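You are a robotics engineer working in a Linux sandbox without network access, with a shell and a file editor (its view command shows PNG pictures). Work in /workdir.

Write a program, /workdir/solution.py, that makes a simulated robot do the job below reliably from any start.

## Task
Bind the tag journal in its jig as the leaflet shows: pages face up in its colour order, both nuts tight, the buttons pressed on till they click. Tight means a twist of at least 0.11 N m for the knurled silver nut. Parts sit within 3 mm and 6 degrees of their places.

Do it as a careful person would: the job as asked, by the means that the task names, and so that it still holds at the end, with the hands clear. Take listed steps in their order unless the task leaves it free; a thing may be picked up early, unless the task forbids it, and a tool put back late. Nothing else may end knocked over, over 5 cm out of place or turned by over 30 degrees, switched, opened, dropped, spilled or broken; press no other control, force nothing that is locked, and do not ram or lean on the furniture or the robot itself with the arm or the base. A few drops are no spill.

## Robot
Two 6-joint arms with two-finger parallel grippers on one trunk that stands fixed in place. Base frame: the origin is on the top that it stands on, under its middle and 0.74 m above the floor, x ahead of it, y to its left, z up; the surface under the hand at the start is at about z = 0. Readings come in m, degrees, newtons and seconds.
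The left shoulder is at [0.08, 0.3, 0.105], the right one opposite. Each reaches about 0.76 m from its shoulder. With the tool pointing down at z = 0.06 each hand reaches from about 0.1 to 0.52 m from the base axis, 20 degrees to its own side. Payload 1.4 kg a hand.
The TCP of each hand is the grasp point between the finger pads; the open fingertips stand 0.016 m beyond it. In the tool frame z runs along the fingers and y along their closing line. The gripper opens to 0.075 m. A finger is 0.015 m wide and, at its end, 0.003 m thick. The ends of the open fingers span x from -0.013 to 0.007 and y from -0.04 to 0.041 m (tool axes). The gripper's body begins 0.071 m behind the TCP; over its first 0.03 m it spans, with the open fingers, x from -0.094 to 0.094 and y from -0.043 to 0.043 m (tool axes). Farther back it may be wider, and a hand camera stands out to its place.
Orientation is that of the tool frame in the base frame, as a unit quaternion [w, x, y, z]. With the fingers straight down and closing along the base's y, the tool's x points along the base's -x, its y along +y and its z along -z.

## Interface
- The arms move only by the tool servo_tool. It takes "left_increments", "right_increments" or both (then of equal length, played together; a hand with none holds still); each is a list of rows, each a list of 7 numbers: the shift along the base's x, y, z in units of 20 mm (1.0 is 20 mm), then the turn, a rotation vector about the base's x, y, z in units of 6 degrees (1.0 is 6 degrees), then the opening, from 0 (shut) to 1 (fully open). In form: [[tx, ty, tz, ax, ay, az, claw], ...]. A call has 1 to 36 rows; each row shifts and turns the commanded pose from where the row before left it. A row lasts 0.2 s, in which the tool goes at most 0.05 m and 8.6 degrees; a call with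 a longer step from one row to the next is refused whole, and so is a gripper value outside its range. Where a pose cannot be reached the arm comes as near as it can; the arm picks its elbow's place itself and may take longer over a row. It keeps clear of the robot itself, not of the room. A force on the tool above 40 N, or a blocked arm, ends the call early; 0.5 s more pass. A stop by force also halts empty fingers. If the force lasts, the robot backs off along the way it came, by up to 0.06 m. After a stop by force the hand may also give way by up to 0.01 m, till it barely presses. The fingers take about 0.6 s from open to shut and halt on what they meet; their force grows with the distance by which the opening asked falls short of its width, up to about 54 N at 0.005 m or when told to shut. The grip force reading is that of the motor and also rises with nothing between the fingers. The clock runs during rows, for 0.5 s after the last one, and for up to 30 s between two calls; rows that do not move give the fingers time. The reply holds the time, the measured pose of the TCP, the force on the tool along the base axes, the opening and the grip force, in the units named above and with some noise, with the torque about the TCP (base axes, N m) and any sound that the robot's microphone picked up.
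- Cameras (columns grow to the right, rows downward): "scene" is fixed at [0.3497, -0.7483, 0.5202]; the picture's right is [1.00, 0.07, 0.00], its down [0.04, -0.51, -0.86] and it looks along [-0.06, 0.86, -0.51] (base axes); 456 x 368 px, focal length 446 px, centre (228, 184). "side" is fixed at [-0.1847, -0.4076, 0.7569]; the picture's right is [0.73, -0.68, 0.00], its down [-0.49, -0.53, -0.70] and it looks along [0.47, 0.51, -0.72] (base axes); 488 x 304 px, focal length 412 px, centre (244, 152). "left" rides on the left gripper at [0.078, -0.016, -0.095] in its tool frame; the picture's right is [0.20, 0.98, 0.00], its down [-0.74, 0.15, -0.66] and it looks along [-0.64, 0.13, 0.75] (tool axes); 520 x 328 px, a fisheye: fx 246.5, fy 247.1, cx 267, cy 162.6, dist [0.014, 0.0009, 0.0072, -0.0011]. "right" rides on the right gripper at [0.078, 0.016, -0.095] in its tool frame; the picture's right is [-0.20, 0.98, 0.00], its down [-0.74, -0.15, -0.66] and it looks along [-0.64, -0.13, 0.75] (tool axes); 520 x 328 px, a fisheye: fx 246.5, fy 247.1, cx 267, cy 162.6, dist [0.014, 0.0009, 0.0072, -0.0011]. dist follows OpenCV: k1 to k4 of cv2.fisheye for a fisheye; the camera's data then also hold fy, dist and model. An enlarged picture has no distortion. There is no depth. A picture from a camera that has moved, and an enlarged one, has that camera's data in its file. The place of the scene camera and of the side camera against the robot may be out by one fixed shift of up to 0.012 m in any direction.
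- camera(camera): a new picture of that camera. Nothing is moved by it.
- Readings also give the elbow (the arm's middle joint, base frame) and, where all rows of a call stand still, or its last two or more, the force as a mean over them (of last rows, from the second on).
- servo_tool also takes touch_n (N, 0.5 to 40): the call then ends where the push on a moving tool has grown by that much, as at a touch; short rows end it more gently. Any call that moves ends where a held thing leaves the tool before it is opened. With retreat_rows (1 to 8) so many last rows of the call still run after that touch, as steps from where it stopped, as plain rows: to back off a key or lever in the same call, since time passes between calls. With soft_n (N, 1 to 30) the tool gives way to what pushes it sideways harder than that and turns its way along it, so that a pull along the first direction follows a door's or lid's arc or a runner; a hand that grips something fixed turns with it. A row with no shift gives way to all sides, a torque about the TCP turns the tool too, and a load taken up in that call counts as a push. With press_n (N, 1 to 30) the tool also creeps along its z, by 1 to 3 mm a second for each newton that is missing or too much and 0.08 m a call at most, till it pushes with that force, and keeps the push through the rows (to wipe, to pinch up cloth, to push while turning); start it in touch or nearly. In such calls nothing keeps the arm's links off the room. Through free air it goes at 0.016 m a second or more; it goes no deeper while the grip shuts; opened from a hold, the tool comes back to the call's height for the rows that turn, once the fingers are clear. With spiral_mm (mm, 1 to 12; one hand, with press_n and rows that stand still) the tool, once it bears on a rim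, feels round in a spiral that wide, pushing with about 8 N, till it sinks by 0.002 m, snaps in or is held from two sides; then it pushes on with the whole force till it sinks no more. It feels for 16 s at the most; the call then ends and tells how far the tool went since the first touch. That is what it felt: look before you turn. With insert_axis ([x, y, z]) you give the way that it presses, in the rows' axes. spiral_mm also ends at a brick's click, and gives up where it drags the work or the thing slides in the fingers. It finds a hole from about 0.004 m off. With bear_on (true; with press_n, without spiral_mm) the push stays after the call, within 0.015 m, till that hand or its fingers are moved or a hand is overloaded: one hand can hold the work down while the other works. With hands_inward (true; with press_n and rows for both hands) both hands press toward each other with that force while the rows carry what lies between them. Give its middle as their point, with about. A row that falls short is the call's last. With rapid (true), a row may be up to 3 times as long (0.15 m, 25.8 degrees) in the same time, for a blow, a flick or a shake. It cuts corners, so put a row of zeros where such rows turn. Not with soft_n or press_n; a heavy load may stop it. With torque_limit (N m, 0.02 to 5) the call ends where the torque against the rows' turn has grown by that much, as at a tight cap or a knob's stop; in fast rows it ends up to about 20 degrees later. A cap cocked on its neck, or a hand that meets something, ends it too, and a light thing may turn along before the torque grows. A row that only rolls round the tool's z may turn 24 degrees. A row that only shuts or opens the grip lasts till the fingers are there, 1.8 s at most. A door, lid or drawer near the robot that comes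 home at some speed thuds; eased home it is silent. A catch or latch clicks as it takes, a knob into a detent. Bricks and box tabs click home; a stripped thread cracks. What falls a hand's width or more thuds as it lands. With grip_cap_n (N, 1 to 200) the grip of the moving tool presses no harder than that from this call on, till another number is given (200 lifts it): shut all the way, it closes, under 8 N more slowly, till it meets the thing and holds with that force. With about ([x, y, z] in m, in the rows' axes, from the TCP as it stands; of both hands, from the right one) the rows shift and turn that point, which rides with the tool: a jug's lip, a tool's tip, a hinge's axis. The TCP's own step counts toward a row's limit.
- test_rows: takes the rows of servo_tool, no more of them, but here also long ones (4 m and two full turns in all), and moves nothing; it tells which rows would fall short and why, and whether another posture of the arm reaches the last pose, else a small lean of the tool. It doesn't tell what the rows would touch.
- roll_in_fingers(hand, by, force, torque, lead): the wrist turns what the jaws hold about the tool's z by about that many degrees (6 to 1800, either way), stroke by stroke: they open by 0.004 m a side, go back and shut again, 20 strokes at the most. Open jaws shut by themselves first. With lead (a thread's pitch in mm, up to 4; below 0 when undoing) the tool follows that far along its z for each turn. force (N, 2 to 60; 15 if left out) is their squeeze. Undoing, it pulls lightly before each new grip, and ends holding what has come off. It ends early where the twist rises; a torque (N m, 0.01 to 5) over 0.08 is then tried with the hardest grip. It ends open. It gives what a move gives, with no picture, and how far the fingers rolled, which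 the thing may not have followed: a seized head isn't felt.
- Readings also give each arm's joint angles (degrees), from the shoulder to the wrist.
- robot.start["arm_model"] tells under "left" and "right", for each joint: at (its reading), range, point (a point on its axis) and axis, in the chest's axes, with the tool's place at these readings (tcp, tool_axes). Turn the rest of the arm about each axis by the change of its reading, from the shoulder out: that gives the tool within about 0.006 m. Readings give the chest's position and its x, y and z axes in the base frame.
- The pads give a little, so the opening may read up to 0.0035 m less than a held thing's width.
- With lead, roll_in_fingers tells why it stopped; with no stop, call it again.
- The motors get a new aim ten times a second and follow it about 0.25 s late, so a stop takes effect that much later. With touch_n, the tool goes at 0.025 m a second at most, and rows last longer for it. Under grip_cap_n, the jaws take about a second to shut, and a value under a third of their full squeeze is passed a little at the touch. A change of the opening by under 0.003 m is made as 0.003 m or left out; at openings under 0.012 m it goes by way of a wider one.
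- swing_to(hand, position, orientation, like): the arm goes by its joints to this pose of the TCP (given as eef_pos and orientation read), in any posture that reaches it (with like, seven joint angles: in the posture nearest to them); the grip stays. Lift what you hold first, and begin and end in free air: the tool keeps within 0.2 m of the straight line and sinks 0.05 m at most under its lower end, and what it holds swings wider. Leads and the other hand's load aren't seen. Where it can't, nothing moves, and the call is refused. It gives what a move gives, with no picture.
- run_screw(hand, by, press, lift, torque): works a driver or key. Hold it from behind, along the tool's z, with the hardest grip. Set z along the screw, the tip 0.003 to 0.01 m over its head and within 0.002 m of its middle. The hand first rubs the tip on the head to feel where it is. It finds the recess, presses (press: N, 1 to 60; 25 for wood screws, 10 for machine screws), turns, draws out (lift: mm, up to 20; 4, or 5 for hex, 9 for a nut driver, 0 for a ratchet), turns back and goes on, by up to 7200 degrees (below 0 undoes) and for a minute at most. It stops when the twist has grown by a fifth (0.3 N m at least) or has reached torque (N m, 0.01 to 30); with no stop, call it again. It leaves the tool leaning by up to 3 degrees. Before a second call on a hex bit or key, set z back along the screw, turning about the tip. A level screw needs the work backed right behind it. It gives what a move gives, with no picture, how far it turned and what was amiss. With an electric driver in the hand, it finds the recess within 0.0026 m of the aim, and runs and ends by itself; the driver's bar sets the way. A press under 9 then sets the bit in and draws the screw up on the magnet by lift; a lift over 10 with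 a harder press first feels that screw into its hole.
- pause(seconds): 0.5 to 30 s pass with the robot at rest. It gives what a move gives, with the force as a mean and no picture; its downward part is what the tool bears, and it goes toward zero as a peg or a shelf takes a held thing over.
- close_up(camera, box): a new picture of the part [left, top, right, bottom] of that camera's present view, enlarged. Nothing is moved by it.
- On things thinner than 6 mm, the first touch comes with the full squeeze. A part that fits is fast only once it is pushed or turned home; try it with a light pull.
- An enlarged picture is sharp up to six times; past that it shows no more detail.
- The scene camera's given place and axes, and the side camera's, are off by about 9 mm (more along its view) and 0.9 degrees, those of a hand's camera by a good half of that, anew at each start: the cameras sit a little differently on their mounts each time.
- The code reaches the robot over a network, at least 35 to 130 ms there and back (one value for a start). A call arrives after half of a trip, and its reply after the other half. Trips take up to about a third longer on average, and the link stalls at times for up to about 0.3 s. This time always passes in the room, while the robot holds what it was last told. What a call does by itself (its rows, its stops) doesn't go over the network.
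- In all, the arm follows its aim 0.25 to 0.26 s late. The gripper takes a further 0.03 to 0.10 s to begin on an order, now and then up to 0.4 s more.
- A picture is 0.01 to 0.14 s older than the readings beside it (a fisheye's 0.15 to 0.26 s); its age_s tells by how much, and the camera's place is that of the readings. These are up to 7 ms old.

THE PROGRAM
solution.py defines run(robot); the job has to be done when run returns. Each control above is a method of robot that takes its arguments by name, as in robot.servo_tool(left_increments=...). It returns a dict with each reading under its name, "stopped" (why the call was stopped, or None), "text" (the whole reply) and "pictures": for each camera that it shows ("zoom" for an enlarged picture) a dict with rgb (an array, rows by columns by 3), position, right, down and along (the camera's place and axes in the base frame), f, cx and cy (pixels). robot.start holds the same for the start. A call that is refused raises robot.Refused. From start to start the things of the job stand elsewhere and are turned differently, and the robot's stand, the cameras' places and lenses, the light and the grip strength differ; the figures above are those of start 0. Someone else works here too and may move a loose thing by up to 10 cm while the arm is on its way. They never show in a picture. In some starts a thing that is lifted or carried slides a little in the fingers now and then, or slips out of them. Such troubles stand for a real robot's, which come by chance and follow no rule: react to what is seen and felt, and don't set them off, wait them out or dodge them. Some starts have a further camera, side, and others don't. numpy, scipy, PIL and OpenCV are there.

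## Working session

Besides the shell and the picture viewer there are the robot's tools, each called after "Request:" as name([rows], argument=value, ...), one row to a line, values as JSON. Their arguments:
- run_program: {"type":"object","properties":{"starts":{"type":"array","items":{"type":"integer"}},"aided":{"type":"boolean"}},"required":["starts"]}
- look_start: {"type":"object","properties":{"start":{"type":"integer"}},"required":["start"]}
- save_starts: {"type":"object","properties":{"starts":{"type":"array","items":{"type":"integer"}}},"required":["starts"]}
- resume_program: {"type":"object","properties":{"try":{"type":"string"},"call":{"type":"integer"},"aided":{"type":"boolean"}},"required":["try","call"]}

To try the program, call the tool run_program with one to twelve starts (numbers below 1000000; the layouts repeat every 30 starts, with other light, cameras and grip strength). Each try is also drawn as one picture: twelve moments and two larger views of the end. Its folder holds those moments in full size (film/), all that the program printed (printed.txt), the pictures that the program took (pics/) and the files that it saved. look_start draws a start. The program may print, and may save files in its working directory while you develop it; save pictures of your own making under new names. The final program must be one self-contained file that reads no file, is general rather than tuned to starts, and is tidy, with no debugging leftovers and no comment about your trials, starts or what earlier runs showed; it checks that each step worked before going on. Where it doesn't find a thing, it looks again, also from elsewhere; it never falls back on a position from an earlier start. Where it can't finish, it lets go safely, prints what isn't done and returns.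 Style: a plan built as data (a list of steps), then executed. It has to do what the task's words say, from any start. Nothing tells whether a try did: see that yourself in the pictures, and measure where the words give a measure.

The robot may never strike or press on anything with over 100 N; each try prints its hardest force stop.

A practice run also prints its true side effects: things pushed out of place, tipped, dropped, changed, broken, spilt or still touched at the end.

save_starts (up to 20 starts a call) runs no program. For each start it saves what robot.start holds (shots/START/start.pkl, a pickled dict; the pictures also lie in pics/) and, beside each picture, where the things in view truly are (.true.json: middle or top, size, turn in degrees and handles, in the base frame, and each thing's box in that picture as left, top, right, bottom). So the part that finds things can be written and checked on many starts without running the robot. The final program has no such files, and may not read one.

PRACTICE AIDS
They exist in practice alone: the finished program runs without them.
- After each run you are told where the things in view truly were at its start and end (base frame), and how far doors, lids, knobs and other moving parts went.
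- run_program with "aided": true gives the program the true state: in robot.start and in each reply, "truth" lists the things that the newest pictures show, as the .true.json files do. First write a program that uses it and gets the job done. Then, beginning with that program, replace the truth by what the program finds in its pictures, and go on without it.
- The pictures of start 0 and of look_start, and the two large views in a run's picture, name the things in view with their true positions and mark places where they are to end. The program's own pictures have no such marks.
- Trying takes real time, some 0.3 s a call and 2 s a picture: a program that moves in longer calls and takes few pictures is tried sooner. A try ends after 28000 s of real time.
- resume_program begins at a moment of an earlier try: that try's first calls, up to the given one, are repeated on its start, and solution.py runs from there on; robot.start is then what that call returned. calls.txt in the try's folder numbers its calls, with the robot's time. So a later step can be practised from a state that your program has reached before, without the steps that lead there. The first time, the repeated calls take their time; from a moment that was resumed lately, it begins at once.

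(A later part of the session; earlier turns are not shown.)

```bash
cd /workdir && cat src/g_reach.py
```

```text
# ---------------------------------------------------------------- choosing arm and grasp

# start: the tool's pose on the thing where it lies; rest: where it goes for a while if not to its seat
Route = namedtuple("Route", "cost arm start opening rest", defaults=[None] * 4)
NO_ROUTE = Route(np.inf)
DETOUR_COST, MISHAP_COST = 45, 20
GRASP_DEPTHS = {PAGE: 3, SPACER: 2.5, COVER: 1.5, BAR: 0}      # mm below the plate; the top ones leave less room
HEADINGS = np.arange(0, 360, 15) * DEG
LEANS = np.array(sorted(range(-48, 49, 8), key=abs)) * DEG


def symmetries(kind):
    """The moves that leave a part looking as it did."""
    count = kind.shape.symmetry or 24
    turns = [flat_pose(0, 0, 0, 2 * np.pi * k / count) for k in range(count)]
    return turns + [T @ swung(kind.shape.middle, EY * np.pi) for T in turns if kind is NUT]


def grasps(thing, T, fitting):
    """(cost, the tool's pose in the thing's frame) for the ways to hold a thing at T squarely.

    For fitting, a plate is best held at its holes; elsewhere it tips in the fingers as it meets the posts.
    """
    found = []
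    for lean in np.arange(-50, 51, 5) * DEG if thing.round else np.arange(-20, 36, 5) * DEG:
        if thing.round:
            pad = thing.shape.middle + EZ * min(abs(lean) / (30 * DEG), 1) * 2 * MM
            found.append((0, pose(pad, hand_down(np.arctan2(T[2, 1], T[2, 0]), lean)) @ pose(-PAD)))
            continue
        on_stand = abs(T[2, 3] - STAND_TOP) < 2 * MM
        below = (GRASP_DEPTHS[thing.kind] + 3 * abs(lean) if on_stand else 1 + abs(lean)) * MM
        for heading, offset in itertools.product((0, np.pi), (0,) if thing.small else (0, 12, 25, 50)):
            rotation = hand_down(heading, lean)
            x, z = -offset * MM - rotation[0] @ PAD, -below - (FINGERTIPS @ rotation[2]).min()
            found.append((offset * (8 if fitting else 0.5) + 5 * (heading == 0), pose((x, 0, z), rotation)))
    return found


def slant(T):
    """The angle, in degrees, between the tool and straight down."""
    return np.arccos(np.clip(-T[2, 2], -1, 1)) / DEG


def tilt(kind, axis):
    """The angle, in degrees, by which a part with that axis is from lying right."""
    return np.arccos(np.clip(abs(axis[2]) if kind in REVERSIBLE else axis[2], -1, 1)) / DEG


def tilt_cost(kind, axis):
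    """Of letting a small part go like that: it falls flat, or comes to stand on its rim, or lies face down."""
    return np.interp(tilt(kind, axis), (0, 35, 50, 75, 90, 105, 125), (0, 70, 220, 190, 160, 190, 400))


def skew(thing, closing):
    """The angle, in degrees, by which fingers that close along that line are from lying flat on a small part."""
    shares = np.abs(closing @ thing.pose[:3, :3])
    return np.arccos(min(1, max(shares.max(), np.hypot(*shares[:2]) * thing.round))) / DEG


@lru_cache
def hand_points(*openings):
    """Points on the hand with each of the openings (mm), and the room that is wanted round each point."""
    shapes = [fingers_shape(opening * MM) for opening in openings]
    points = np.vstack([shape.samples[::2, :3] for shape in shapes] + [shape.corners for shape in shapes]
                       + [np.array(block((50, 100), (-45, 0, 45), [-71])) * MM])
    return points, 3 * MM + 0.25 * (16 * MM - points[:, 2])


def clearance(points, solids):
    return np.min([shape.distance(apply(inverse(T), points)) for shape, T in solids], axis=0)


class Planner:
    """Weighs the ways to pick a thing up and set it down, by reach, lean and room for the hand."""

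    def __init__(self, bench):
        self.bench, self.mishaps = bench, []

    def _obstacles(self, subject):
        jig = self.bench.jig
        return ([(LEAFLET, jig.pose), (POSTS, jig.pose)] + self.bench.stands
                + [(thing.shape, thing.pose) for thing in self.bench.things if thing is not subject])

    def _cost(self, arm, T, thing, width, spare, lift):
        """Of having the hand round the thing at T, and that much higher. Infinite where it cannot be."""
        steepest, least_slack = (50, 2.5) if thing.holder else (42, 6)
        if slant(T) > steepest or (slack := min(arm.slack(T), arm.slack(raised(T, lift))) / DEG) < least_slack:
            return np.inf
        points, room = hand_points(round(width / MM), round((width + spare) / MM))
        solids = self._obstacles(thing) + [(TABLE, np.eye(4)), (BOARD, self.bench.jig.pose)]
        crowding = (1 - clearance(apply(raised(T, 4 * MM), points), solids) / room).clip(0).max()
        strain = 0.5 * max(0, 25 - slack) + max(0, 10 - slack)
        return slant(T) + strain + 80 * crowding ** 2 if crowding < 1.1 else np.inf

    # -------- setting down

    def placing(self, arm, thing, grasp, seat, lift):
        """The cost and the thing's pose for the easiest way to bring it to the seat with that grasp."""
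        best = np.inf, None
        for symmetry in symmetries(thing.kind):
            cost = self._cost(arm, seat @ symmetry @ grasp, thing, thing.kind.width, 10 * MM, lift)
            if cost < best[0]:
                best = cost, seat @ symmetry
        return best

    def letting_go(self, arm, rest):
        """The pose at which the arm best lets its load go on a rest, or None. A small part may lie anyhow."""
        thing, best = arm.held, (np.inf, None)
        grasp = inverse(thing.local)
        if not thing.small:
            return self.placing(arm, thing, grasp, rest, 30 * MM)[1]
        for lean, heading in itertools.product(LEANS, HEADINGS):
            T = pose(rest[:3, 3], hand_down(heading, lean) @ thing.local[:3, :3]) @ pose(-thing.shape.middle)
            T = raised(T, rest[2, 3] - arm.lowest(T @ grasp))
            cost = tilt_cost(thing.kind, T[:3, 2]) + 20 * abs(T[:3, 1] @ rest[:3, 0]) * (not thing.round)
            if cost + abs(lean) / DEG < best[0]:
                cost += self._cost(arm, T @ grasp, thing, arm.span, 10 * MM, 30 * MM)
                best = min(best, (cost, T), key=lambda entry: entry[0])
        return best[1]

    def rests(self, thing):
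        """Poses at which the thing can be set down for a while, the best for both arms first."""
        bench = self.bench
        if not thing.small:
            others = [other for other in bench.things if other is not thing]
            vacant = [T for shape, T in bench.stands if shape.symmetry == 1
                      and all(other.gap(apply(T, thing.kind.face)).min() > 15 * MM for other in others)]
            return sorted(vacant, key=lambda T: np.linalg.norm(T[:2, 3]))
        found, solids = [], self._obstacles(thing)
        for x, y in itertools.product(np.arange(0.13, 0.42, 0.02), np.arange(-0.24, 0.25, 0.03)):
            around = np.c_[np.vstack([ring(x, y, 30 * MM, 12), (x, y)]), np.zeros(13)]
            on_board = clearance(around, [(BOARD, bench.jig.pose)]) < 0
            if on_board.all() == on_board.any() and bench.arms[0].body.distance(around[-1]) > 80 * MM:
                place = np.array([x, y, BOARD_TOP if on_board.all() else TABLE_TOP])
                room = min(clearance(place + EZ * 2 * MM, solids), 32 * MM + thing.kind.width / 2)
                found.append((np.hypot(x - 0.25, y) - 10 * room, pose(place, bench.jig.pose[:3, :3])))
        return [T for _, T in sorted(found, key=lambda entry: entry[0])[:6]]

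    # -------- picking up

    def _bettered(self, best, known, arm, thing, starts, width):
        """The best route so far, or a better one that begins with the tool at one of the starts."""
        for (narrow, spare), start in itertools.product(((0, 18 * MM), (8, 8 * MM)), starts):
            if known + narrow + slant(start) < best.cost - 0.5:
                cost = known + narrow + self._cost(arm, start, thing, width, spare, 30 * MM)
                cost += sum(price for mishap, price in self.mishaps if within(start, mishap, 15 * MM, 14 * DEG))
                best = min(best, Route(cost, arm, start, width + spare), key=lambda route: route.cost)
        return best

    def _route(self, thing, T, seat, lift, fitting=True):
        """The easiest way for one arm to bring the thing from the pose T to the seat."""
        best = NO_ROUTE
        for extra, grasp in sorted(grasps(thing, T, fitting), key=lambda entry: entry[0] + 2 * slant(entry[1])):
            starts = [T @ symmetry @ grasp for symmetry in symmetries(thing.kind)]
            for arm in self.bench.arms:
                if extra + min(map(slant, starts)) + 1.5 * slant(grasp) < best.cost:
                    known = extra + 1.5 * self.placing(arm, thing, grasp, seat, lift)[0]
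                    best = self._bettered(best, known, arm, thing, starts, thing.kind.width)
        return best

    def _rough_route(self, thing):
        """The easiest way to take a small part anyhow, so that it can be laid down as flat as may be."""
        best, (x, y, _) = NO_ROUTE, thing.pose[:3, 2 if thing.round else 1]
        for lean, heading in itertools.product(LEANS, HEADINGS + np.arctan2(y, x)):
            start = pose(thing.middle, hand_down(heading, lean)) @ pose(-PAD)
            width, axis = np.ptp(thing.corners @ start[:3, 1]), thing.pose[:3, 2] @ start[:3, :3]
            known = 1.5 * skew(thing, start[:3, 1])
            known += min(abs(last) / DEG + tilt_cost(thing.kind, hand_down(0, last) @ axis) for last in LEANS)
            for arm in self.bench.arms if 8 * MM < width < 60 * MM else []:
                best = self._bettered(best, known, arm, thing, [start], width)
        return best

    def _easiest(self, thing, seat, lift):
        direct = self._route(thing, thing.pose, seat, lift)
        rests = self.rests(thing) if direct.cost > DETOUR_COST else []
        rested = tilt(thing.kind, thing.pose[:3, 2]) < 20 and any(within(T, thing.pose, 20 * MM, np.inf) for T in rests)
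        if not rests or rested and direct.arm:
            return direct
        rough = thing.small and self._rough_route(thing)
        for rest in rests:
            first = rough or self._route(thing, thing.pose, rest, 30 * MM, fitting=False)
            if DETOUR_COST + first.cost < direct.cost:
                if DETOUR_COST + first.cost + self._route(thing, rest, seat, lift).cost < direct.cost:
                    return first._replace(rest=rest)
        return direct

    def way(self, thing, seat, lift):
        """The route that the thing takes next, with the other arm out of its way."""
        for _ in range(30):
            route = self._easiest(thing, seat, lift)
            if not route.arm:
                break
            self.bench.make_way_for(route.arm)
            if route.arm.clears_body(route.start):
                return route
            self.mishaps.append((route.start, np.inf))
        self.bench.forget(thing)
        raise Trouble(f"no arm can bring the {thing.name} from where it lies")
```

```bash
cd /workdir && cat src/f_bench.py
```

```text
# ---------------------------------------------------------------- the things on the bench

class Thing:
    """Something that has been seen. Its pose is kept in the tool's frame while an arm holds it."""

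    def __init__(self, name, shape, local=np.eye(4), holder=None):
        self.name, self.shape, self.local, self.holder = name, shape, local, holder
        self.levelled, self.fitted, self.brassiness = False, False, 0

    def correct(self, step):
        self.local = nudged(self.local, step)

    @property
    def kind(self):
        return PARTS[self.name].kind

    @property
    def round(self):
        return self.shape.symmetry == 0

    @property
    def small(self):
        return self.shape.symmetry != 1

    @property
    def loose(self):
        return not (self.holder or self.fitted)

    @property
    def pose(self):
        return self.holder.tool @ self.local if self.holder else self.local

    @property
    def middle(self):
        return apply(self.pose, self.shape.middle)

    @property
    def corners(self):
        return apply(self.pose, self.shape.corners)

    def slopes(self):
        if not self.holder:
            return [(self, np.eye(6))]
        return self.holder.geometry.slopes(self.pose[:3, 3]) + [(self, rotated(self.holder.tool[:3, :3]))]

    def judge_strip(self, colour):
        """Gleaming brass can pass for a pale spacer, so all views of a strip have a say in what it is."""
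        self.brassiness += 3 * looks_like("brass bar", colour) - looks_like("spacer", colour)
        if self.brassiness:
            self.name = "brass bar" if self.brassiness > 0 else "spacer"
            self.shape = self.kind.shape

    def gap(self, points):
        """How far the points are from the thing's outline, seen from above it."""
        flat, corners = apply(inverse(self.pose), points)[..., :2], self.shape.corners[:, :2]
        return np.linalg.norm(flat - flat.clip(corners.min(0), corners.max(0)), axis=-1)


# How far a thing may have moved since it was last seen: not at all, or hardly, a little and much.
UNMOVED = [np.zeros((6, 6))]
MOVED = [spread(0.15 * MM, 0.3 * DEG), spread(1.5 * MM, 3 * DEG), spread(4 * MM, 10 * DEG)]
FAIR_MATCH = 0.62


class Bench:
    """Keeps track of the parts with the hands' cameras."""

    def __init__(self, robot):
        self.belief = Belief()
        self.arms = [Arm(robot, side, self.belief) for side in ("left", "right")]
        self.things, self.stands, self.lost, self.fingers = [], [], {}, {}
        for arm in self.arms:
            self.fingers[arm] = Thing("fingers", fingers_shape(FULL_OPENING), holder=arm)
            self.belief.renew(self.fingers[arm], spread(0.2 * MM, 0.3 * DEG))

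    def named(self, name):
        return [thing for thing in self.things if thing.name == name]

    @property
    def jig(self):
        return self.named("jig")[0]

    def park(self, arm):
        if arm.tool[1, 3] * arm.sense < 0.42 or arm.tool[2, 3] < 0.11:
            arm.travel(pose((0.27, 0.46 * arm.sense, 0.125), hand_down(120 * DEG * arm.sense)))

    def make_way_for(self, arm):
        self.park(self.arms[arm is self.arms[0]])

    # -------- bookkeeping

    def add(self, name, T, covariance, arm):
        """Notes a part that the arm's camera sees at the pose T."""
        thing = Thing(name, PARTS[name].kind.shape, T)
        self.things.append(thing)
        self.belief.renew(thing, covariance)
        self.belief.recast(thing, thing.slopes() + arm.geometry.camera_slopes(T[:3, 3]))
        return thing

    def forget(self, thing):
        self.hand_over(thing, None)
        self.lost[thing.name] = thing.middle
        self.things.remove(thing)
        self.belief.drop(thing)

    def hand_over(self, thing, holder):
        """From now on the thing goes with that arm's tool, or, with None, stays where it is."""
        T, slopes = thing.pose, thing.slopes()
        if thing.holder:
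            thing.holder.held = None
        if holder:
            holder.held = thing
            slopes = through(rotated(holder.tool[:3, :3].T),
                             slopes + through(-np.eye(6), holder.geometry.slopes(T[:3, 3])))
        thing.holder, thing.local, thing.levelled = holder, inverse(holder.tool) @ T if holder else T, False
        self.belief.recast(thing, slopes)

    def attach(self, thing, base, place, covariance):
        """From now on the thing is taken to sit at that place on the base, give or take."""
        thing.local, thing.fitted = base.pose @ place, True
        self.belief.renew(thing, covariance)
        self.belief.recast(thing, thing.slopes() + through(carried(base.pose[:3, :3] @ place[:3, 3]), base.slopes()))

    def unsettle(self, thing, covariance):
        self.belief.renew(thing, covariance, kept=1.0)

    # -------- measuring

    def view(self, arm, picture, subject=None):
        blockers = [(fingers_shape(arm.reading("opening")), arm.tool)]
        blockers += [(thing.shape, thing.pose) for thing in self.things if thing is not subject and not thing.loose]
        if not subject or subject.name not in ("jig", "posts"):
            blockers += [(JIG.shape, jig.pose) for jig in self.named("jig")]
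        return View(picture, arm.geometry.camera, blockers)

    def zoom(self, arm, points, margin=8):
        """An enlarged picture of the part of the camera's view in which the points lie."""
        pixels = arm.lens.project(apply(inverse(arm.geometry.camera), points)).clip(20, arm.lens.size - 20)
        middle, half = (pixels.min(0) + pixels.max(0)) / 2, np.maximum(np.ptp(pixels, axis=0) / 2 + margin, 36)
        return arm.picture(np.clip([middle - half, middle + half], 0, arm.lens.size).astype(int).ravel().tolist())

    def observe(self, arm, picture, thing, moves=UNMOVED, least=FAIR_MATCH, share=0.1):
        """Learns from the thing's edges in the picture. Tells if it is there; None if it is out of view."""
        view, place = self.view(arm, picture, thing), thing.pose[:3, 3]
        slopes = thing.slopes() + through(-np.eye(6), arm.geometry.camera_slopes(place))
        sight = place - view.eye
        pixel = np.linalg.norm(sight) / picture.focal[0]
        floor = spread(0.1 * MM + 0.7 * pixel, 2.5 * DEG) if thing.round else spread(0.06 * MM + 0.25 * pixel, 0.1 * DEG)
        floor[:3, :3] += np.outer(sight, sight) * (0.001 + np.sqrt(floor[0, 0]) / np.ptp(thing.shape.corners[:, 1])) ** 2
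        best, top_merit = None, 0.0
        for rank, move in enumerate(moves):
            sighting = view.fit(thing.shape, thing.pose, 2 * (self.belief.doubt(slopes) + floor + move))
            if sighting is None or sighting.share < share:
                if rank == 0:
                    return None
                continue
            share = max(share, 0.7 * sighting.share)
            sizes, ways = np.linalg.eigh(sighting.information)
            root = (ways * np.sqrt(sizes.clip(1e-3))).T
            residual = root @ between(thing.pose, sighting.pose) + np.linalg.solve(root.T, sighting.pull)
            noise = np.eye(6) + root @ floor @ root.T
            surprise = self.belief.surprise(through(root, slopes), residual, noise + root @ move @ root.T)
            merit = sighting.quality - 0.04 * rank - 0.003 * surprise
            if sighting.quality > least + 0.05 * rank and surprise < 50 and merit > top_merit:
                best, top_merit = (rank, through(root, slopes), residual, noise), merit
            if top_merit > 0.88 and surprise < 15:
                break
        if best is None:
            return False
        self.unsettle(thing, moves[best[0]])
        self.belief.learn(*best[1:])
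        if thing.loose and (best[0] or not thing.levelled):
            self._level(thing)
        if thing.loose and thing.kind in (SPACER, BAR):
            thing.judge_strip(view.colour(apply(thing.pose, thing.kind.face)))
        return True

    def _level(self, thing):
        """Takes the thing to lie flat on one of the bench's levels, once only one of them suits it."""
        slopes, noise = [(thing, np.eye(6)[2:5])], spread(0.4 * MM, 0.15 * DEG)[2:5, 2:5]
        levels = [JIG_TOP] if thing.name == "jig" else [TABLE_TOP, BOARD_TOP] + [STAND_TOP] * (not thing.round)
        residuals = [np.r_[level - thing.pose[2, 3], np.cross(thing.pose[:3, 2], EZ)[:2]] for level in levels]
        surprises = np.array([self.belief.surprise(slopes, residual, noise) for residual in residuals])
        thing.levelled = surprises.min() < 12 and np.sum(surprises < surprises.min() + 12) == 1
        if thing.levelled:
            self.belief.learn(slopes, residuals[surprises.argmin()], noise)

    def look(self, arm):
        """A wide picture, from which the fingers and the flat things near by are measured again."""
        picture = arm.picture()
        if arm.claw == 1:
            self.observe(arm, picture, self.fingers[arm], least=0.8, share=0.35)
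        for thing in self.things:
            if thing.loose and not thing.round and np.linalg.norm(thing.middle - picture.read[:3, 3]) < 0.33:
                self.observe(arm, picture, thing, least=0.8, share=0.6)
        return picture

    def check(self, arm, thing, least=FAIR_MATCH):
        """Looks closely at a thing and tells whether it is there; follows it if it has moved a little."""
        return bool(self.observe(arm, self.zoom(arm, thing.corners, margin=14), thing, MOVED, least))


# ---------------------------------------------------------------- searching

# Places from which an arm looks round: x, y to its own side, heading of the camera's side, lean.
FIRST_LOOKS = [(0.30, 0.24, 90, 0), (0.30, 0.11, 90, 0), (0.27, -0.01, 90, 10), (0.17, 0.13, 170, 0),
               (0.30, 0.37, 90, 0)]
FURTHER_LOOKS = [(0.30, 0.42, 180, 0), (0.28, 0.52, 270, 0), (0.40, 0.52, 210, 12), (0.40, 0.40, 240, 12),
                 (0.40, 0.28, 60, -12), (0.40, 0.16, 60, -12), (0.40, 0.08, 120, 12), (0.24, 0.22, 180, 0),
                 (0.08, 0.16, 60, 0), (0.08, 0.16, 120, 0), (0.24, 0.52, 210, 0), (0.08, 0.52, 150, -12),
                 (0.08, 0.52, 330, 0)]
LOOK_HEIGHT = 0.12


def lookout(arm, x, y, heading, lean):
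    return pose((x, y * arm.sense, LOOK_HEIGHT), hand_down(heading * DEG * arm.sense, lean * DEG))


def tipped(guesses, *angles):
    """The guesses, tipped about their middles by each of the angles and to all sides."""
    return [(kind, swung(apply(T, kind.shape.middle), (x, y, 0)) @ T) for kind, T in guesses for angle in angles
            for x, y in ring(0, 0, angle * DEG, 1 + round(11 * abs(np.sin(angle * DEG)) ** 0.5))]


def deepened(covariance, sight, share):
    """The covariance with more doubt along the line of sight."""
    return covariance + np.pad(np.outer(sight, sight), (0, 3)) * share ** 2


def small_attempts(kinds, spot, eye, depth_doubt):
    """For round parts seen at a spot: lying flat, there or beside it, or aslant, or on their rim or face."""
    flat = [(kind, pose(spot - kind.shape.middle)) for kind in kinds]
    nuts, buttons = ([guess for guess in flat if (guess[0] is NUT) == wanted] for wanted in (True, False))
    turned = nuts + [(kind, T @ flat_pose(0, 0, 0, yaw * DEG)) for kind, T in buttons for yaw in (0, 10, 20)]
    beside = [(kind, shifted(T, (x, y, 0))) for kind, T in turned for x, y in ring(0, 0, 0.45 * kind.width, 5)]
    level, anyhow = (deepened(spread(4 * MM, np.array(angles) * DEG), spot - eye, depth_doubt)
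                     for angles in ((5, 5, 3), (12, 12, 12)))
    return [(turned, level), (beside, level), (tipped(nuts, 40, 88) + tipped(buttons, 22), anyhow),
            (tipped(buttons, 55, 90, 125, 155, 180), anyhow)]


def own_colour(view, kind, T):
    """The colour that a part at T shows, or None.

    From the side only a nut is known, by the gleam of its facets; a button's back has to show its dark hole.
    """
    eye = apply(inverse(T), view.eye)
    if kind.shape.sidelong(eye):
        side = np.array([[(x, y, z) for z in (3, 5.5, 8)] for x, y in ring(0, 0, 8, 48) if unit(eye[:2]) @ (x, y) > 3])
        shades = sampled(view.picture.rgb, view.project(apply(T, side * MM))).astype(float)
        striped = shades.mean(1).std(0).mean() > 20 + 4 * shades.std(1).mean()
        return np.median(shades, axis=(0, 1)) if kind is NUT and striped else None
    colour, hole = view.colour(apply(T, kind.face * (1, 1, eye[2] > 0))), view.colour(apply(T, band(1.2, 0)))
    if colour is None or eye[2] > 0 or kind in REVERSIBLE:
        return colour
    return colour if hole is not None and hole.max() < 0.8 * colour.max() + 15 else None


def convincing(view, kind, sighting):
    """Whether enough of the kind's edges are matched. Seen edge on, a flat part matches any straight line."""
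    shape, eye = kind.shape, apply(inverse(sighting.pose), view.eye)
    if sighting.share < 0.55 or apply(sighting.pose, shape.middle)[2] < -12 * MM:
        return False
    if shape.symmetry == 0:
        return sighting.quality > (0.68 if shape.sidelong(eye) else 0.76)
    return abs(unit(eye - shape.middle)[2]) > 0.3 and sighting.quality > (0.76 if shape.symmetry == 1 else 0.81)


def recognise(view, attempts, names):
    """Name, pose and covariance of the part that fits best in the first attempt in which one fits.

    An attempt is a list of (kind, pose) guesses and their covariance.
    """
    for guesses, covariance in attempts:
        found = []
        for kind, T in guesses:
            sighting = view.fit(kind.shape, T, covariance)
            if sighting and convincing(view, kind, sighting):
                colour = own_colour(view, kind, sighting.pose)
                found += [(sighting.quality, name, sighting.pose, covariance / 4) for name in names
                          if PARTS[name].kind is kind and looks_like(name, colour)]
        if found:
            return max(found, key=lambda entry: entry[0])[1:]
    return None


class Scout:
    """Finds the parts that are missing."""

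    def __init__(self, bench):
        self.bench, self.dead_ends = bench, []

    def missing(self):
        return [name for name, part in PARTS.items() if len(self.bench.named(name)) < part.count]

    def _taken(self, place, family, thorough):
        """Whether a known thing accounts for what is seen at a place; a lost one may lie on top of others."""
        if any(LEAFLET.distance(apply(inverse(jig.pose), place * (1, 1, 0) + 10 * MM * EZ)) < -5 * MM
               for jig in self.bench.named("jig")):
            return True
        if thorough:
            return any(thing.kind in family and (thing.loose or thing.round)
                       and np.linalg.norm(thing.middle - place) < 14 * MM for thing in self.bench.things)
        return any(thing.gap(place) < 4 * MM for thing in self.bench.things if not thing.holder)

    def _known(self, view, name, T):
        """Whether a known part of that name lies uncovered in the line of sight to the one seen at T."""
        sight = unit(apply(T, PARTS[name].kind.shape.middle) - view.eye)
        return any(np.linalg.norm(np.cross(sight, thing.middle - view.eye)) < 9 * MM
                   and view.sees(apply(thing.pose, thing.kind.face + EZ * MM)).mean() > 0.5
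                   for thing in self.bench.named(name))

    def _identify(self, arm, attempts):
        """Enlarges a spot and notes the missing part that is there, if there is one."""
        picture = self.bench.zoom(arm, np.vstack([apply(T, kind.shape.corners) for kind, T in attempts[0][0]]))
        view = self.bench.view(arm, picture)
        best = recognise(view, attempts, self.missing())
        if best is None or self._known(view, *best[:2]):
            return False
        self.bench.observe(arm, picture, self.bench.add(*best, arm))
        return True

    def _seek_flat(self, arm, picture, family, kinds, thorough):
        covariance = spread(np.array([3, 3, 7]) * MM, np.array([7, 7, 3] if thorough else [2, 2, 3]) * DEG)
        view, hints, middle = self.bench.view(arm, picture), [], kinds[0].shape.middle
        for level in JIG_TOP + np.array([0, 18, 36] if thorough else [0]) * MM:
            for T in view.flat_candidates(kinds[0], level):
                place = apply(T, middle)
                if np.linalg.norm(place - view.eye) < 0.35 and not self._taken(place, family, thorough):
                    hints += [view.fit(kind.shape, T, covariance) for kind in kinds]
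        hints = [hint for hint in hints if hint and hint.share > 0.6 and hint.quality > (0.5 if thorough else 0.7)]
        tried = []
        for hint in sorted(hints, key=lambda hint: -hint.quality):
            T = arm.geometry.camera @ inverse(view.camera) @ hint.pose
            colour = view.colour(apply(hint.pose, kinds[0].face))
            fresh = not any(within(T, other, 2 * MM, 3 * DEG) for other in tried)
            wanted = any(hint.quality > 0.7 or looks_like(name, colour)
                         for name in self.missing() if PARTS[name].kind in kinds)
            if fresh and wanted and len(tried) < 8 and not self._taken(apply(T, middle), family, thorough):
                flat = [(kind, T) for kind in kinds]
                anyhow = deepened(spread(4 * MM, 10 * DEG), apply(T, middle) - view.eye, 0.05)
                self._identify(arm, [(flat, covariance)] + [(tipped(flat, 22, 45, 75), anyhow)] * thorough)
                tried.append(T)

    def _seek_small(self, arm, picture, family, kinds, thorough):
        view = self.bench.view(arm, picture)
        spots = [spot for spot in view.small_candidates(BOARD_TOP + 3 * MM)
                 if np.linalg.norm(spot - view.eye) < 0.3 and not self._taken(spot, family, thorough)
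                 and sum(np.linalg.norm(spot - tried) < 12 * MM for tried in self.dead_ends) < 3]
        spots.sort(key=lambda spot: any(shape.distance(apply(inverse(T), spot)) < 10 * MM for shape, T in self.bench.stands))
        for spot in spots[:8 if thorough else 5]:
            attempts = small_attempts(kinds, spot, view.eye, 0.08 if thorough else 0.03)
            wanted = any(PARTS[name].kind in kinds for name in self.missing())
            if wanted and not self._taken(spot, family, thorough) and not self._identify(arm, attempts):
                self.dead_ends.append(spot)

    def _seek_on_posts(self, arm):
        """Tries whether a missing flat part hangs on the posts or leans on their tips."""
        kinds = {PARTS[name].kind for name in self.missing()} & {PAGE, COVER, SPACER, BAR}
        for jig in self.bench.named("jig"):
            guesses = [(kind, jig.pose @ pose(EZ * height * MM, turn(-EY * pitch * DEG))) for kind in kinds
                       for height in (THREAD_FOOT - 2, POST_HEIGHT) for pitch in (0, 7, 14, 21)]
            if guesses and np.linalg.norm(jig.pose[:3, 3] - arm.tool[:3, 3]) < 0.16:
                self._identify(arm, [(guesses, spread(3 * MM, 4 * DEG))])

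    def _seek(self, arm, T, thorough=False):
        """Looks for all that is missing, with the tool at T or as near to it as it gets."""
        self.bench.make_way_for(arm)
        with suppress(Trouble):
            arm.travel(T)
        arm.open()
        picture = self.bench.look(arm)
        if thorough:
            self._seek_on_posts(arm)
        for method, family in ((self._seek_flat, [JIG]), (self._seek_flat, [PAGE]), (self._seek_flat, [COVER]),
                               (self._seek_flat, [SPACER, BAR]), (self._seek_small, [NUT, SMALL_BUTTON, LARGE_BUTTON])):
            kinds = [kind for kind in family if any(PARTS[name].kind is kind for name in self.missing())]
            if kinds:
                method(arm, picture, family, kinds, thorough)

    def survey(self):
        bench = self.bench
        for arm, place in itertools.product(bench.arms, FIRST_LOOKS):
            self._seek(arm, lookout(arm, *place))
        for arm, place in itertools.product(bench.arms[::-1], FURTHER_LOOKS):
            if self.missing():
                self._seek(arm, lookout(arm, *place))
        self.find("jig").shape = FRAME
        bench.stands = [(TAG_STANDS if thing.shape.symmetry == 1 else STRIP_STAND, raised(thing.pose, STAND_TOP - thing.pose[2, 3]))
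                        for thing in bench.things if not thing.round and thing.name != "jig" and thing.pose[2, 3] > JIG_TOP]

    def _lookouts(self, place):
        """Arms and poses from which to search: round the place first, then everywhere."""
        general = [(arm, lookout(arm, *spot)) for arm in self.bench.arms for spot in FIRST_LOOKS + FURTHER_LOOKS]
        if place is None:
            return general
        near = [(arm, arm.above(arm.tool, CLEAR_HEIGHT)) for arm in self.bench.arms
                if np.linalg.norm(arm.tool[:2, 3] - place[:2]) < 0.1]
        arm = self.bench.arms[int(place[1] < 0)]
        foot = arm.chain.points[0]
        for angle, back in ((0, 40), (85, 80), (-85, 80), (0, 130), (0, -50)):
            rotation = hand_down(arm.easy_heading(place) + angle * DEG)
            span = (place + rotation[:, 0] * back * MM - foot)[:2]
            position = foot[:2] + unit(span) * np.clip(np.linalg.norm(span), 0.18, 0.42)
            if position[0] > 0.14:
                near.append((arm, pose((*position, LOOK_HEIGHT), rotation)))
        return near + sorted(general, key=lambda entry: np.linalg.norm(apply(entry[1], -0.06 * EX) - place))

    def _urgency(self, thing):
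        """Of like parts, one that lies on the jig comes first, then one that has strayed from its stand."""
        strayed = not any(within(T, thing.pose, 20 * MM, np.inf) for _, T in self.bench.stands)
        return self.bench.jig.gap(thing.middle) == 0, strayed, thing.pose[1, 3]

    def find(self, name):
        """A loose part of that name."""
        self.dead_ends = []
        for arm, T in self._lookouts(self.bench.lost.get(name)):
            if name in self.missing():
                self._seek(arm, T, thorough=True)
        known = [thing for thing in self.bench.named(name) if thing.loose]
        if not known:
            raise Trouble(f"no {name} is to be seen")
        return max(known, key=self._urgency)
```

```bash
cd /workdir && cat src/h_job.py
```

```text
# ---------------------------------------------------------------- the job

PLATE_GRIP = 25                 # N
FLEX = 0.22 * MM                # by which the tool reads too low for each newton that it presses with
FIRMEST_PRESS = 34              # N, on a button
SNUG, TIGHT = 0.11, 0.17        # N m, on a nut
POST_SIDES = {"first": POST_Y * MM, "second": -POST_Y * MM}
AIMS = np.array([(0, 0, 0), (0, 0, 0), (1, 0, 0), (-1, 0, 0), (0, 1, 0), (0, -1, 0),
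                 (1, 1, 0), (-1, -1, 0), (1, -1, 0), (-1, 1, 0)]) * 1.2 * MM
YAWS = np.array([0, 0, 0] + [0, 0.8, -0.8, 0.4, -0.4, 1.5, -1.5] * 4) * DEG


class Binder:
    """Carries out the steps of the plan. Each step raises Trouble unless it is seen or felt to have worked."""

    def __init__(self, robot):
        self.bench = Bench(robot)
        self.scout, self.planner = Scout(self.bench), Planner(self.bench)
        self.posts, self.stud = Thing("posts", POSTS), Thing("stud", STUD)
        self.pile, self.nuts = 0.0, {}

    # -------- fetching

    def _take(self, thing, route):
        """Picks the thing up. False if, from close by, it is not what or where the route was made for."""
        bench, arm, planned, name = self.bench, route.arm, thing.pose, thing.name

        def goal(height):
            if thing.round:
                return shifted(route.start, thing.middle - apply(planned, thing.shape.middle) + EZ * height)
            return raised(thing.pose @ inverse(planned) @ route.start, height)

        def still_there():
            if not bench.check(arm, thing):
                bench.forget(thing)
                return False
            tilted = thing.pose[:3, 2] @ planned[:3, 2] < np.cos(8 * DEG)
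            return thing.name == name and within(goal(0), route.start, 6 * MM, 8 * DEG) and not tilted

        arm.travel(goal(55 * MM))
        arm.open(route.opening)
        bench.look(arm)
        if not still_there():
            return False
        arm.glide(goal(np.ptp(thing.corners[:, 2]) + 8 * MM))
        if not still_there():
            return False
        arm.glide(goal(2 * MM), speed=2 * CREEP)
        if not still_there():
            return False
        arm.glide(goal(0), speed=CREEP)
        before = arm.tool
        if not within(before, goal(0), 6 * MM, 6 * DEG):
            raise Trouble(f"the hand did not get to the {thing.name}")
        arm.grip(HARDEST_GRIP if thing.round else PLATE_GRIP)
        exact = route.rest is None or not thing.small
        if arm.span < 5 * MM or exact and not arm.grips(thing):
            raise Trouble(f"the fingers did not close on the {thing.name}")
        bench.hand_over(thing, arm)
        dragged = np.abs((inverse(before) @ arm.tool)[:3, 3])
        bench.unsettle(thing, spread(np.array([0.5, 1.5, 0.4]) * MM + dragged, 0.7 * DEG))
        arm.glide(raised(arm.tool, 28 * MM))
        if not bench.check(arm, thing) and exact:
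            raise Trouble(f"the {thing.name} does not sit in the fingers as it should")
        return True

    def _release(self, arm):
        self.bench.hand_over(arm.held, None)
        arm.open(arm.span + 11 * MM)
        arm.glide(raised(arm.tool, 25 * MM))

    def _put_down(self, arm, rests):
        thing = arm.held
        T = next((T for rest in rests if (T := self.planner.letting_go(arm, rest)) is not None), None)
        if T is None:
            raise Trouble(f"there is nowhere to put the {thing.name} down")
        goal = T @ inverse(thing.local)
        floor = arm.lowest(goal) + 0.5 * MM
        arm.travel(raised(goal, 20 * MM))
        self.bench.check(arm, thing)
        arm.glide(raised(goal, floor + 5 * MM - arm.lowest(goal)))
        arm.glide(raised(goal, floor - arm.lowest(goal)), speed=CREEP)
        self._release(arm)
        if tilt(thing.kind, thing.pose[:3, 2]) < 55:
            thing.local = nudged(thing.local, np.r_[0, 0, 0, righting(thing.pose[:3, 2])])
        if thing.pose[2, 2] < 0 and thing.kind in REVERSIBLE:
            thing.local = thing.local @ swung(thing.shape.middle, EY * np.pi)
        self.bench.unsettle(thing, MOVED[1])
        if not self.bench.check(arm, thing):
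            self.bench.forget(thing)

    def _fetch(self, name, seat, lift):
        """Returns an arm that holds a part of that name and can bring it to the seat from that much higher."""
        for _ in range(8):
            thing = self.scout.find(name)
            route = self.planner.way(thing, seat, lift)
            try:
                if not self._take(thing, route):
                    continue
            except Trouble:
                self.planner.mishaps.append((route.start, MISHAP_COST))
                raise
            if route.rest is None:
                return route.arm
            self._put_down(route.arm, [route.rest] + self.planner.rests(thing))
        raise Trouble(f"the {name} could not be taken")

    # -------- setting a part on posts or on a stud

    def _sight(self, arm, pins, thing):
        """Measures the jig, the pins and the thing that goes on them in one picture."""
        bench, jig = self.bench, self.bench.jig
        if pins is self.posts:
            scene = apply(jig.pose, np.array(block((-20, 23), (-42, 42), (0, POST_HEIGHT))) * MM)
        else:
            scene = apply(pins.pose, np.array(block((-20, 20), (-28, 28), [0])) * MM)
        near_end = thing.corners[thing.shape.corners[:, 0] > -20 * MM]
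        picture = bench.zoom(arm, np.vstack([scene, near_end, apply(thing.pose, -8 * MM * EX)]))
        if thing.fitted:
            bench.observe(arm, picture, thing, [spread(np.array([0.15, 0.15, 0.3]) * MM, 0.2 * DEG)])
        elif not bench.observe(arm, picture, thing, MOVED) and not bench.check(arm, thing):
            raise Trouble(f"the {thing.name} has shifted in the fingers")
        if pins is self.posts:
            bench.observe(arm, picture, jig, share=0.05)
        else:
            bench.observe(arm, picture, bench.named("red cover")[0])
        bench.observe(arm, picture, pins, share=0.12 if pins is self.posts else 0.6)

    def _sinks(self, arm, goal):
        """Lowers the part past the pins' tips, where it is at the goal, and tells whether it went on."""
        idle = arm.thrust
        for _ in range(7):
            arm.push(goal, 2.5 * MM)
            force = arm.thrust - idle
            if goal[2, 3] - arm.tool[2, 3] - FLEX * max(force, 0) > 3.5 * MM:
                return np.linalg.norm(between(goal, arm.tool)[:2]) < 4 * MM
            if force > 9:
                break
        return False

    def _slip_on(self, arm, pins, seat, tips):
        """Starts the held part on the pins. Seat and the tips' height are in the pins' frame.

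        Returns the part's pose on its seat, turned as suits the arm.
        """
        thing, rise = arm.held, tips - seat[2, 3]
        T = self.planner.placing(arm, thing, inverse(thing.local), pins.pose @ seat, rise + 10 * MM)[1]
        if T is None:
            raise Trouble(f"the {thing.name} sits awkwardly in the fingers")
        seat, clicks = inverse(pins.pose) @ T, arm.clicks

        def goal(height, shift=0.0):
            return shifted(pins.pose @ raised(seat, rise + height) @ inverse(thing.local), shift)

        if thing.round:
            aside = -unit(goal(0)[:3, 0] * (1, 1, 0)) * thing.kind.width * 0.7
        else:
            aside = -pins.pose[:3, 0] * (30 if goal(0)[:3, 0] @ pins.pose[:3, 0] > 0 else 50) * MM
        arm.travel(goal(14 * MM, aside))
        for aim in AIMS:
            self._sight(arm, pins, thing)
            for height in (9, 5, 3):
                arm.glide(goal(height * MM, aim), speed=SLOW if height == 9 else CREEP)
                self._sight(arm, pins, thing)
            if self._sinks(arm, goal(0, aim)) or arm.clicks > clicks:
                return seat
            arm.glide(goal(10 * MM, aim), goal(12 * MM, aside))
            self.bench.unsettle(pins, spread(np.array([0.4, 0.4, 0]) * MM, np.array([0, 0, 0.4]) * DEG))
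        raise Trouble(f"the {thing.name} does not go on")

    def _lower(self, arm, seat):
        """Takes a plate down the posts to just above its seat.

        Where it catches on the step at the foot of their thread, it is lifted a little and tried again.
        """
        def goal(height, yaw=0.0, shift=0.0):
            return shifted(seat @ flat_pose(0, 0, height - self.pile, yaw) @ inverse(arm.held.local), shift)

        for yaw, next_yaw, aim in zip(YAWS, YAWS[1:], itertools.cycle(0.6 * AIMS)):
            arm.follow([goal((THREAD_FOOT - 5.5) * MM, yaw, aim)], 2 * SLOW)
            if arm.tool[2, 3] < goal(max((THREAD_FOOT - 2) * MM, self.pile + 2 * MM))[2, 3]:
                break
            arm.glide(goal((THREAD_FOOT + 5) * MM, next_yaw))
        else:
            raise Trouble(f"the {arm.held.name} sticks on the posts")
        arm.follow([arm.above(goal(self.pile + 1.5 * MM, yaw), seat[2, 3] + MM)], 4 * CREEP)

    def _expect_posts(self):
        play = spread(np.array([0.5, 0.5, 0.1]) * MM, np.array([0.1, 0.1, 0.5]) * DEG)
        self.bench.attach(self.posts, self.bench.jig, np.eye(4), play)

    def _confirm(self, arm, thing, pins, seat):
        """Makes sure that a part that has been let go lies on its seat."""
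        least, angle = 0.72 if thing.small else 0.55, (12 if thing.round else 4) * DEG
        for _ in range(2):
            self.bench.attach(thing, pins, seat, spread(0.8 * MM, 1 * DEG))
            if self.bench.check(arm, thing, least) and within(pins.pose @ seat, thing.pose, 3.5 * MM, angle):
                return
            arm.glide(raised(arm.tool, 25 * MM))
        self.bench.forget(thing)
        raise Trouble(f"the {thing.name} is not seen in its place")

    # -------- the steps

    def survey(self):
        self.scout.survey()

    def thread(self, name):
        self._expect_posts()
        seat, tips = pose(EZ * self.pile), POST_HEIGHT * MM
        thing = self.scout.find(name)
        if not any(within(self.posts.pose @ seat @ T, thing.pose, 4.5 * MM, 4 * DEG) for T in symmetries(thing.kind)):
            arm = self._fetch(name, raised(self.posts.pose @ seat, 3 * MM), tips - self.pile + 10 * MM)
            thing = arm.held
            seat = raised(self._slip_on(arm, self.posts, raised(seat, 3 * MM), tips), -3 * MM)
            self._lower(arm, self.posts.pose @ seat)
            self._release(arm)
            self._confirm(arm, thing, self.posts, seat)
        self.bench.attach(thing, self.posts, seat, MOVED[0])
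        self.pile += thing.kind.height

    def set_nut(self, side):
        self._expect_posts()
        seat = pose((0, POST_SIDES[side], (POST_HEIGHT - 6) * MM))
        arm = self._fetch("nut", self.posts.pose @ seat, 20 * MM)
        nut = arm.held
        self._slip_on(arm, self.posts, seat, POST_HEIGHT * MM)
        self._release(arm)
        self._confirm(arm, nut, self.posts, seat)
        self.nuts[side] = nut

    def _stroke(self, place):
        """The arm that can roll farthest round a place, and the tool's poses, from there, for a clockwise stroke."""
        strokes = []
        for arm, lean in itertools.product(self.bench.arms, (0, 4, 8, 12)):
            poses = [pose(rotation=hand_down(arm.easy_heading(place) + angle * DEG, lean * DEG)) @ pose(-12 * MM * EZ)
                     for angle in range(104, -105, -8)]
            cost = lean / 4 + np.linalg.norm(place - arm.chain.points[0])
            for reachable, run in itertools.groupby(poses, lambda T: arm.slack(shifted(T, place)) > 7 * DEG):
                if reachable:
                    strokes.append((arm, list(run), cost))
        if not strokes:
            raise Trouble("no arm can turn the nut")
        return max(strokes, key=lambda stroke: len(stroke[1]) - stroke[2])[:2]

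    def tighten(self, side, twist):
        """Turns a nut, stroke by stroke, till it has twice been felt to take that twist."""
        nut, opening, felt = self.nuts[side], NUT.width + 13 * MM, 0
        self._expect_posts()
        height = np.clip(nut.middle[2] - NUT.height / 2 - self.posts.pose[2, 3], self.pile - 2 * MM, self.pile + 3 * MM)
        self.bench.attach(nut, self.posts, pose((0, POST_SIDES[side], height)), spread(np.array([0.2, 0.2, 1]) * MM, DEG))
        arm, stroke = self._stroke(nut.middle)

        def goals(lift=0.0):
            level = self.posts.pose[2, 3] + self.pile
            level += np.clip(nut.middle[2] + 2.5 * MM - level, 6.5 * MM, 10.5 * MM)
            return [shifted(T, (*nut.middle[:2], level + lift)) for T in stroke]

        self.bench.make_way_for(arm)
        arm.travel(goals(22 * MM)[0])
        arm.open(opening)
        self._sight(arm, self.posts, nut)
        arm.glide(goals(3 * MM)[0], speed=3 * CREEP)
        for _ in range(600 // len(stroke)):
            self._sight(arm, self.posts, nut)
            arm.glide(goals()[0], speed=CREEP)
            arm.grip(HARDEST_GRIP)
            if not arm.grips(nut):
                raise Trouble("the fingers did not close on the nut")
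            as_gripped = pose(EX * (inverse(goals()[0]) @ arm.tool)[0, 3])
            for reading in arm.wind([T @ as_gripped for T in goals(-MM)], SNUG):
                felt += reading > twist
                if felt == 2:
                    break
            arm.open(opening)
            if felt == 2:
                arm.glide(raised(arm.tool, 25 * MM))
                return
            self._sight(arm, self.posts, nut)
            way_back = goals(4 * MM)[arm.progress(stroke)::-1]
            arm.glide(way_back[0], *way_back)
        raise Trouble("the nut does not get tight")

    def press_on(self, name):
        bench, cover = self.bench, self.bench.named("red cover")[0]
        bench.unsettle(cover, spread(0.7 * MM, np.array([0.5, 0.5, 1.5]) * DEG))
        bench.attach(self.stud, cover, pose((STUD_X[name] * MM, 0, COVER.height)), spread(np.array([0.5, 0.5, 0.1]) * MM, 0))
        arm = self._fetch(name, self.stud.pose, 20 * MM)
        button, clicks = arm.held, arm.clicks
        seat = self._slip_on(arm, self.stud, np.eye(4), STUD_HEIGHT * MM)
        home = self.stud.pose @ seat @ inverse(button.local)
        for _ in range(16):
            if arm.clicks > clicks or arm.thrust > FIRMEST_PRESS:
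                break
            arm.push(home, 2 * MM)
        arm.follow([home], 3 * CREEP)
        if arm.clicks == clicks:
            raise Trouble(f"the {name} did not click")
        self._release(arm)
        bench.attach(button, self.stud, seat, MOVED[0])

    # -------- when something goes wrong

    def free_hands(self):
        """Puts down what a hand holds, notes what it has lost, and lifts both hands clear."""
        for arm in self.bench.arms:
            if arm.lost_hold:
                self.bench.forget(arm.held)
            if arm.held:
                self._put_down(arm, self.planner.rests(arm.held))
            elif arm.claw == 0:
                arm.open(arm.reading("opening") + 10 * MM)
            arm.travel(arm.above(arm.tool, CLEAR_HEIGHT))

    def withdraw(self):
        self.free_hands()
        for arm in self.bench.arms:
            self.bench.park(arm)
            arm.open()

    def achieves(self, step):
        for attempt in range(7):
            try:
                if attempt:
                    self.free_hands()
                step.action(self, *step.arguments)
                return True
            except Trouble as trouble:
                print(f"{step.title}: {trouble}")
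        return False


Step = namedtuple("Step", "title action arguments", defaults=[()])
PAGE_ORDER = ["black", "pink", "cream", "teal", "yellow", "purple"]
LAYERS = [name for colour in PAGE_ORDER for name in (f"{colour} page", "spacer")] + ["red cover", "brass bar"]
PLAN = ([Step("find the parts", Binder.survey)]
        + [Step(f"thread the {name} on the posts", Binder.thread, [name]) for name in LAYERS]
        + [Step("set on the first nut", Binder.set_nut, ["first"]),
           Step("run the first nut down", Binder.tighten, ["first", SNUG]),
           Step("set on the second nut", Binder.set_nut, ["second"]),
           Step("tighten the second nut", Binder.tighten, ["second", TIGHT]),
           Step("tighten the first nut", Binder.tighten, ["first", TIGHT]),
           Step("make sure of the second nut", Binder.tighten, ["second", TIGHT])]
        + [Step(f"press on the {name}", Binder.press_on, [name]) for name in STUD_X])
LAST_STEP = Step("take the hands away", Binder.withdraw)


def run(robot):
    binder = Binder(robot)
    undone = list(itertools.dropwhile(binder.achieves, PLAN))
    if not binder.achieves(LAST_STEP):
        undone.append(LAST_STEP)
    print("Not done: " + "; ".join(step.title for step in undone) if undone else "The journal is bound.")
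```

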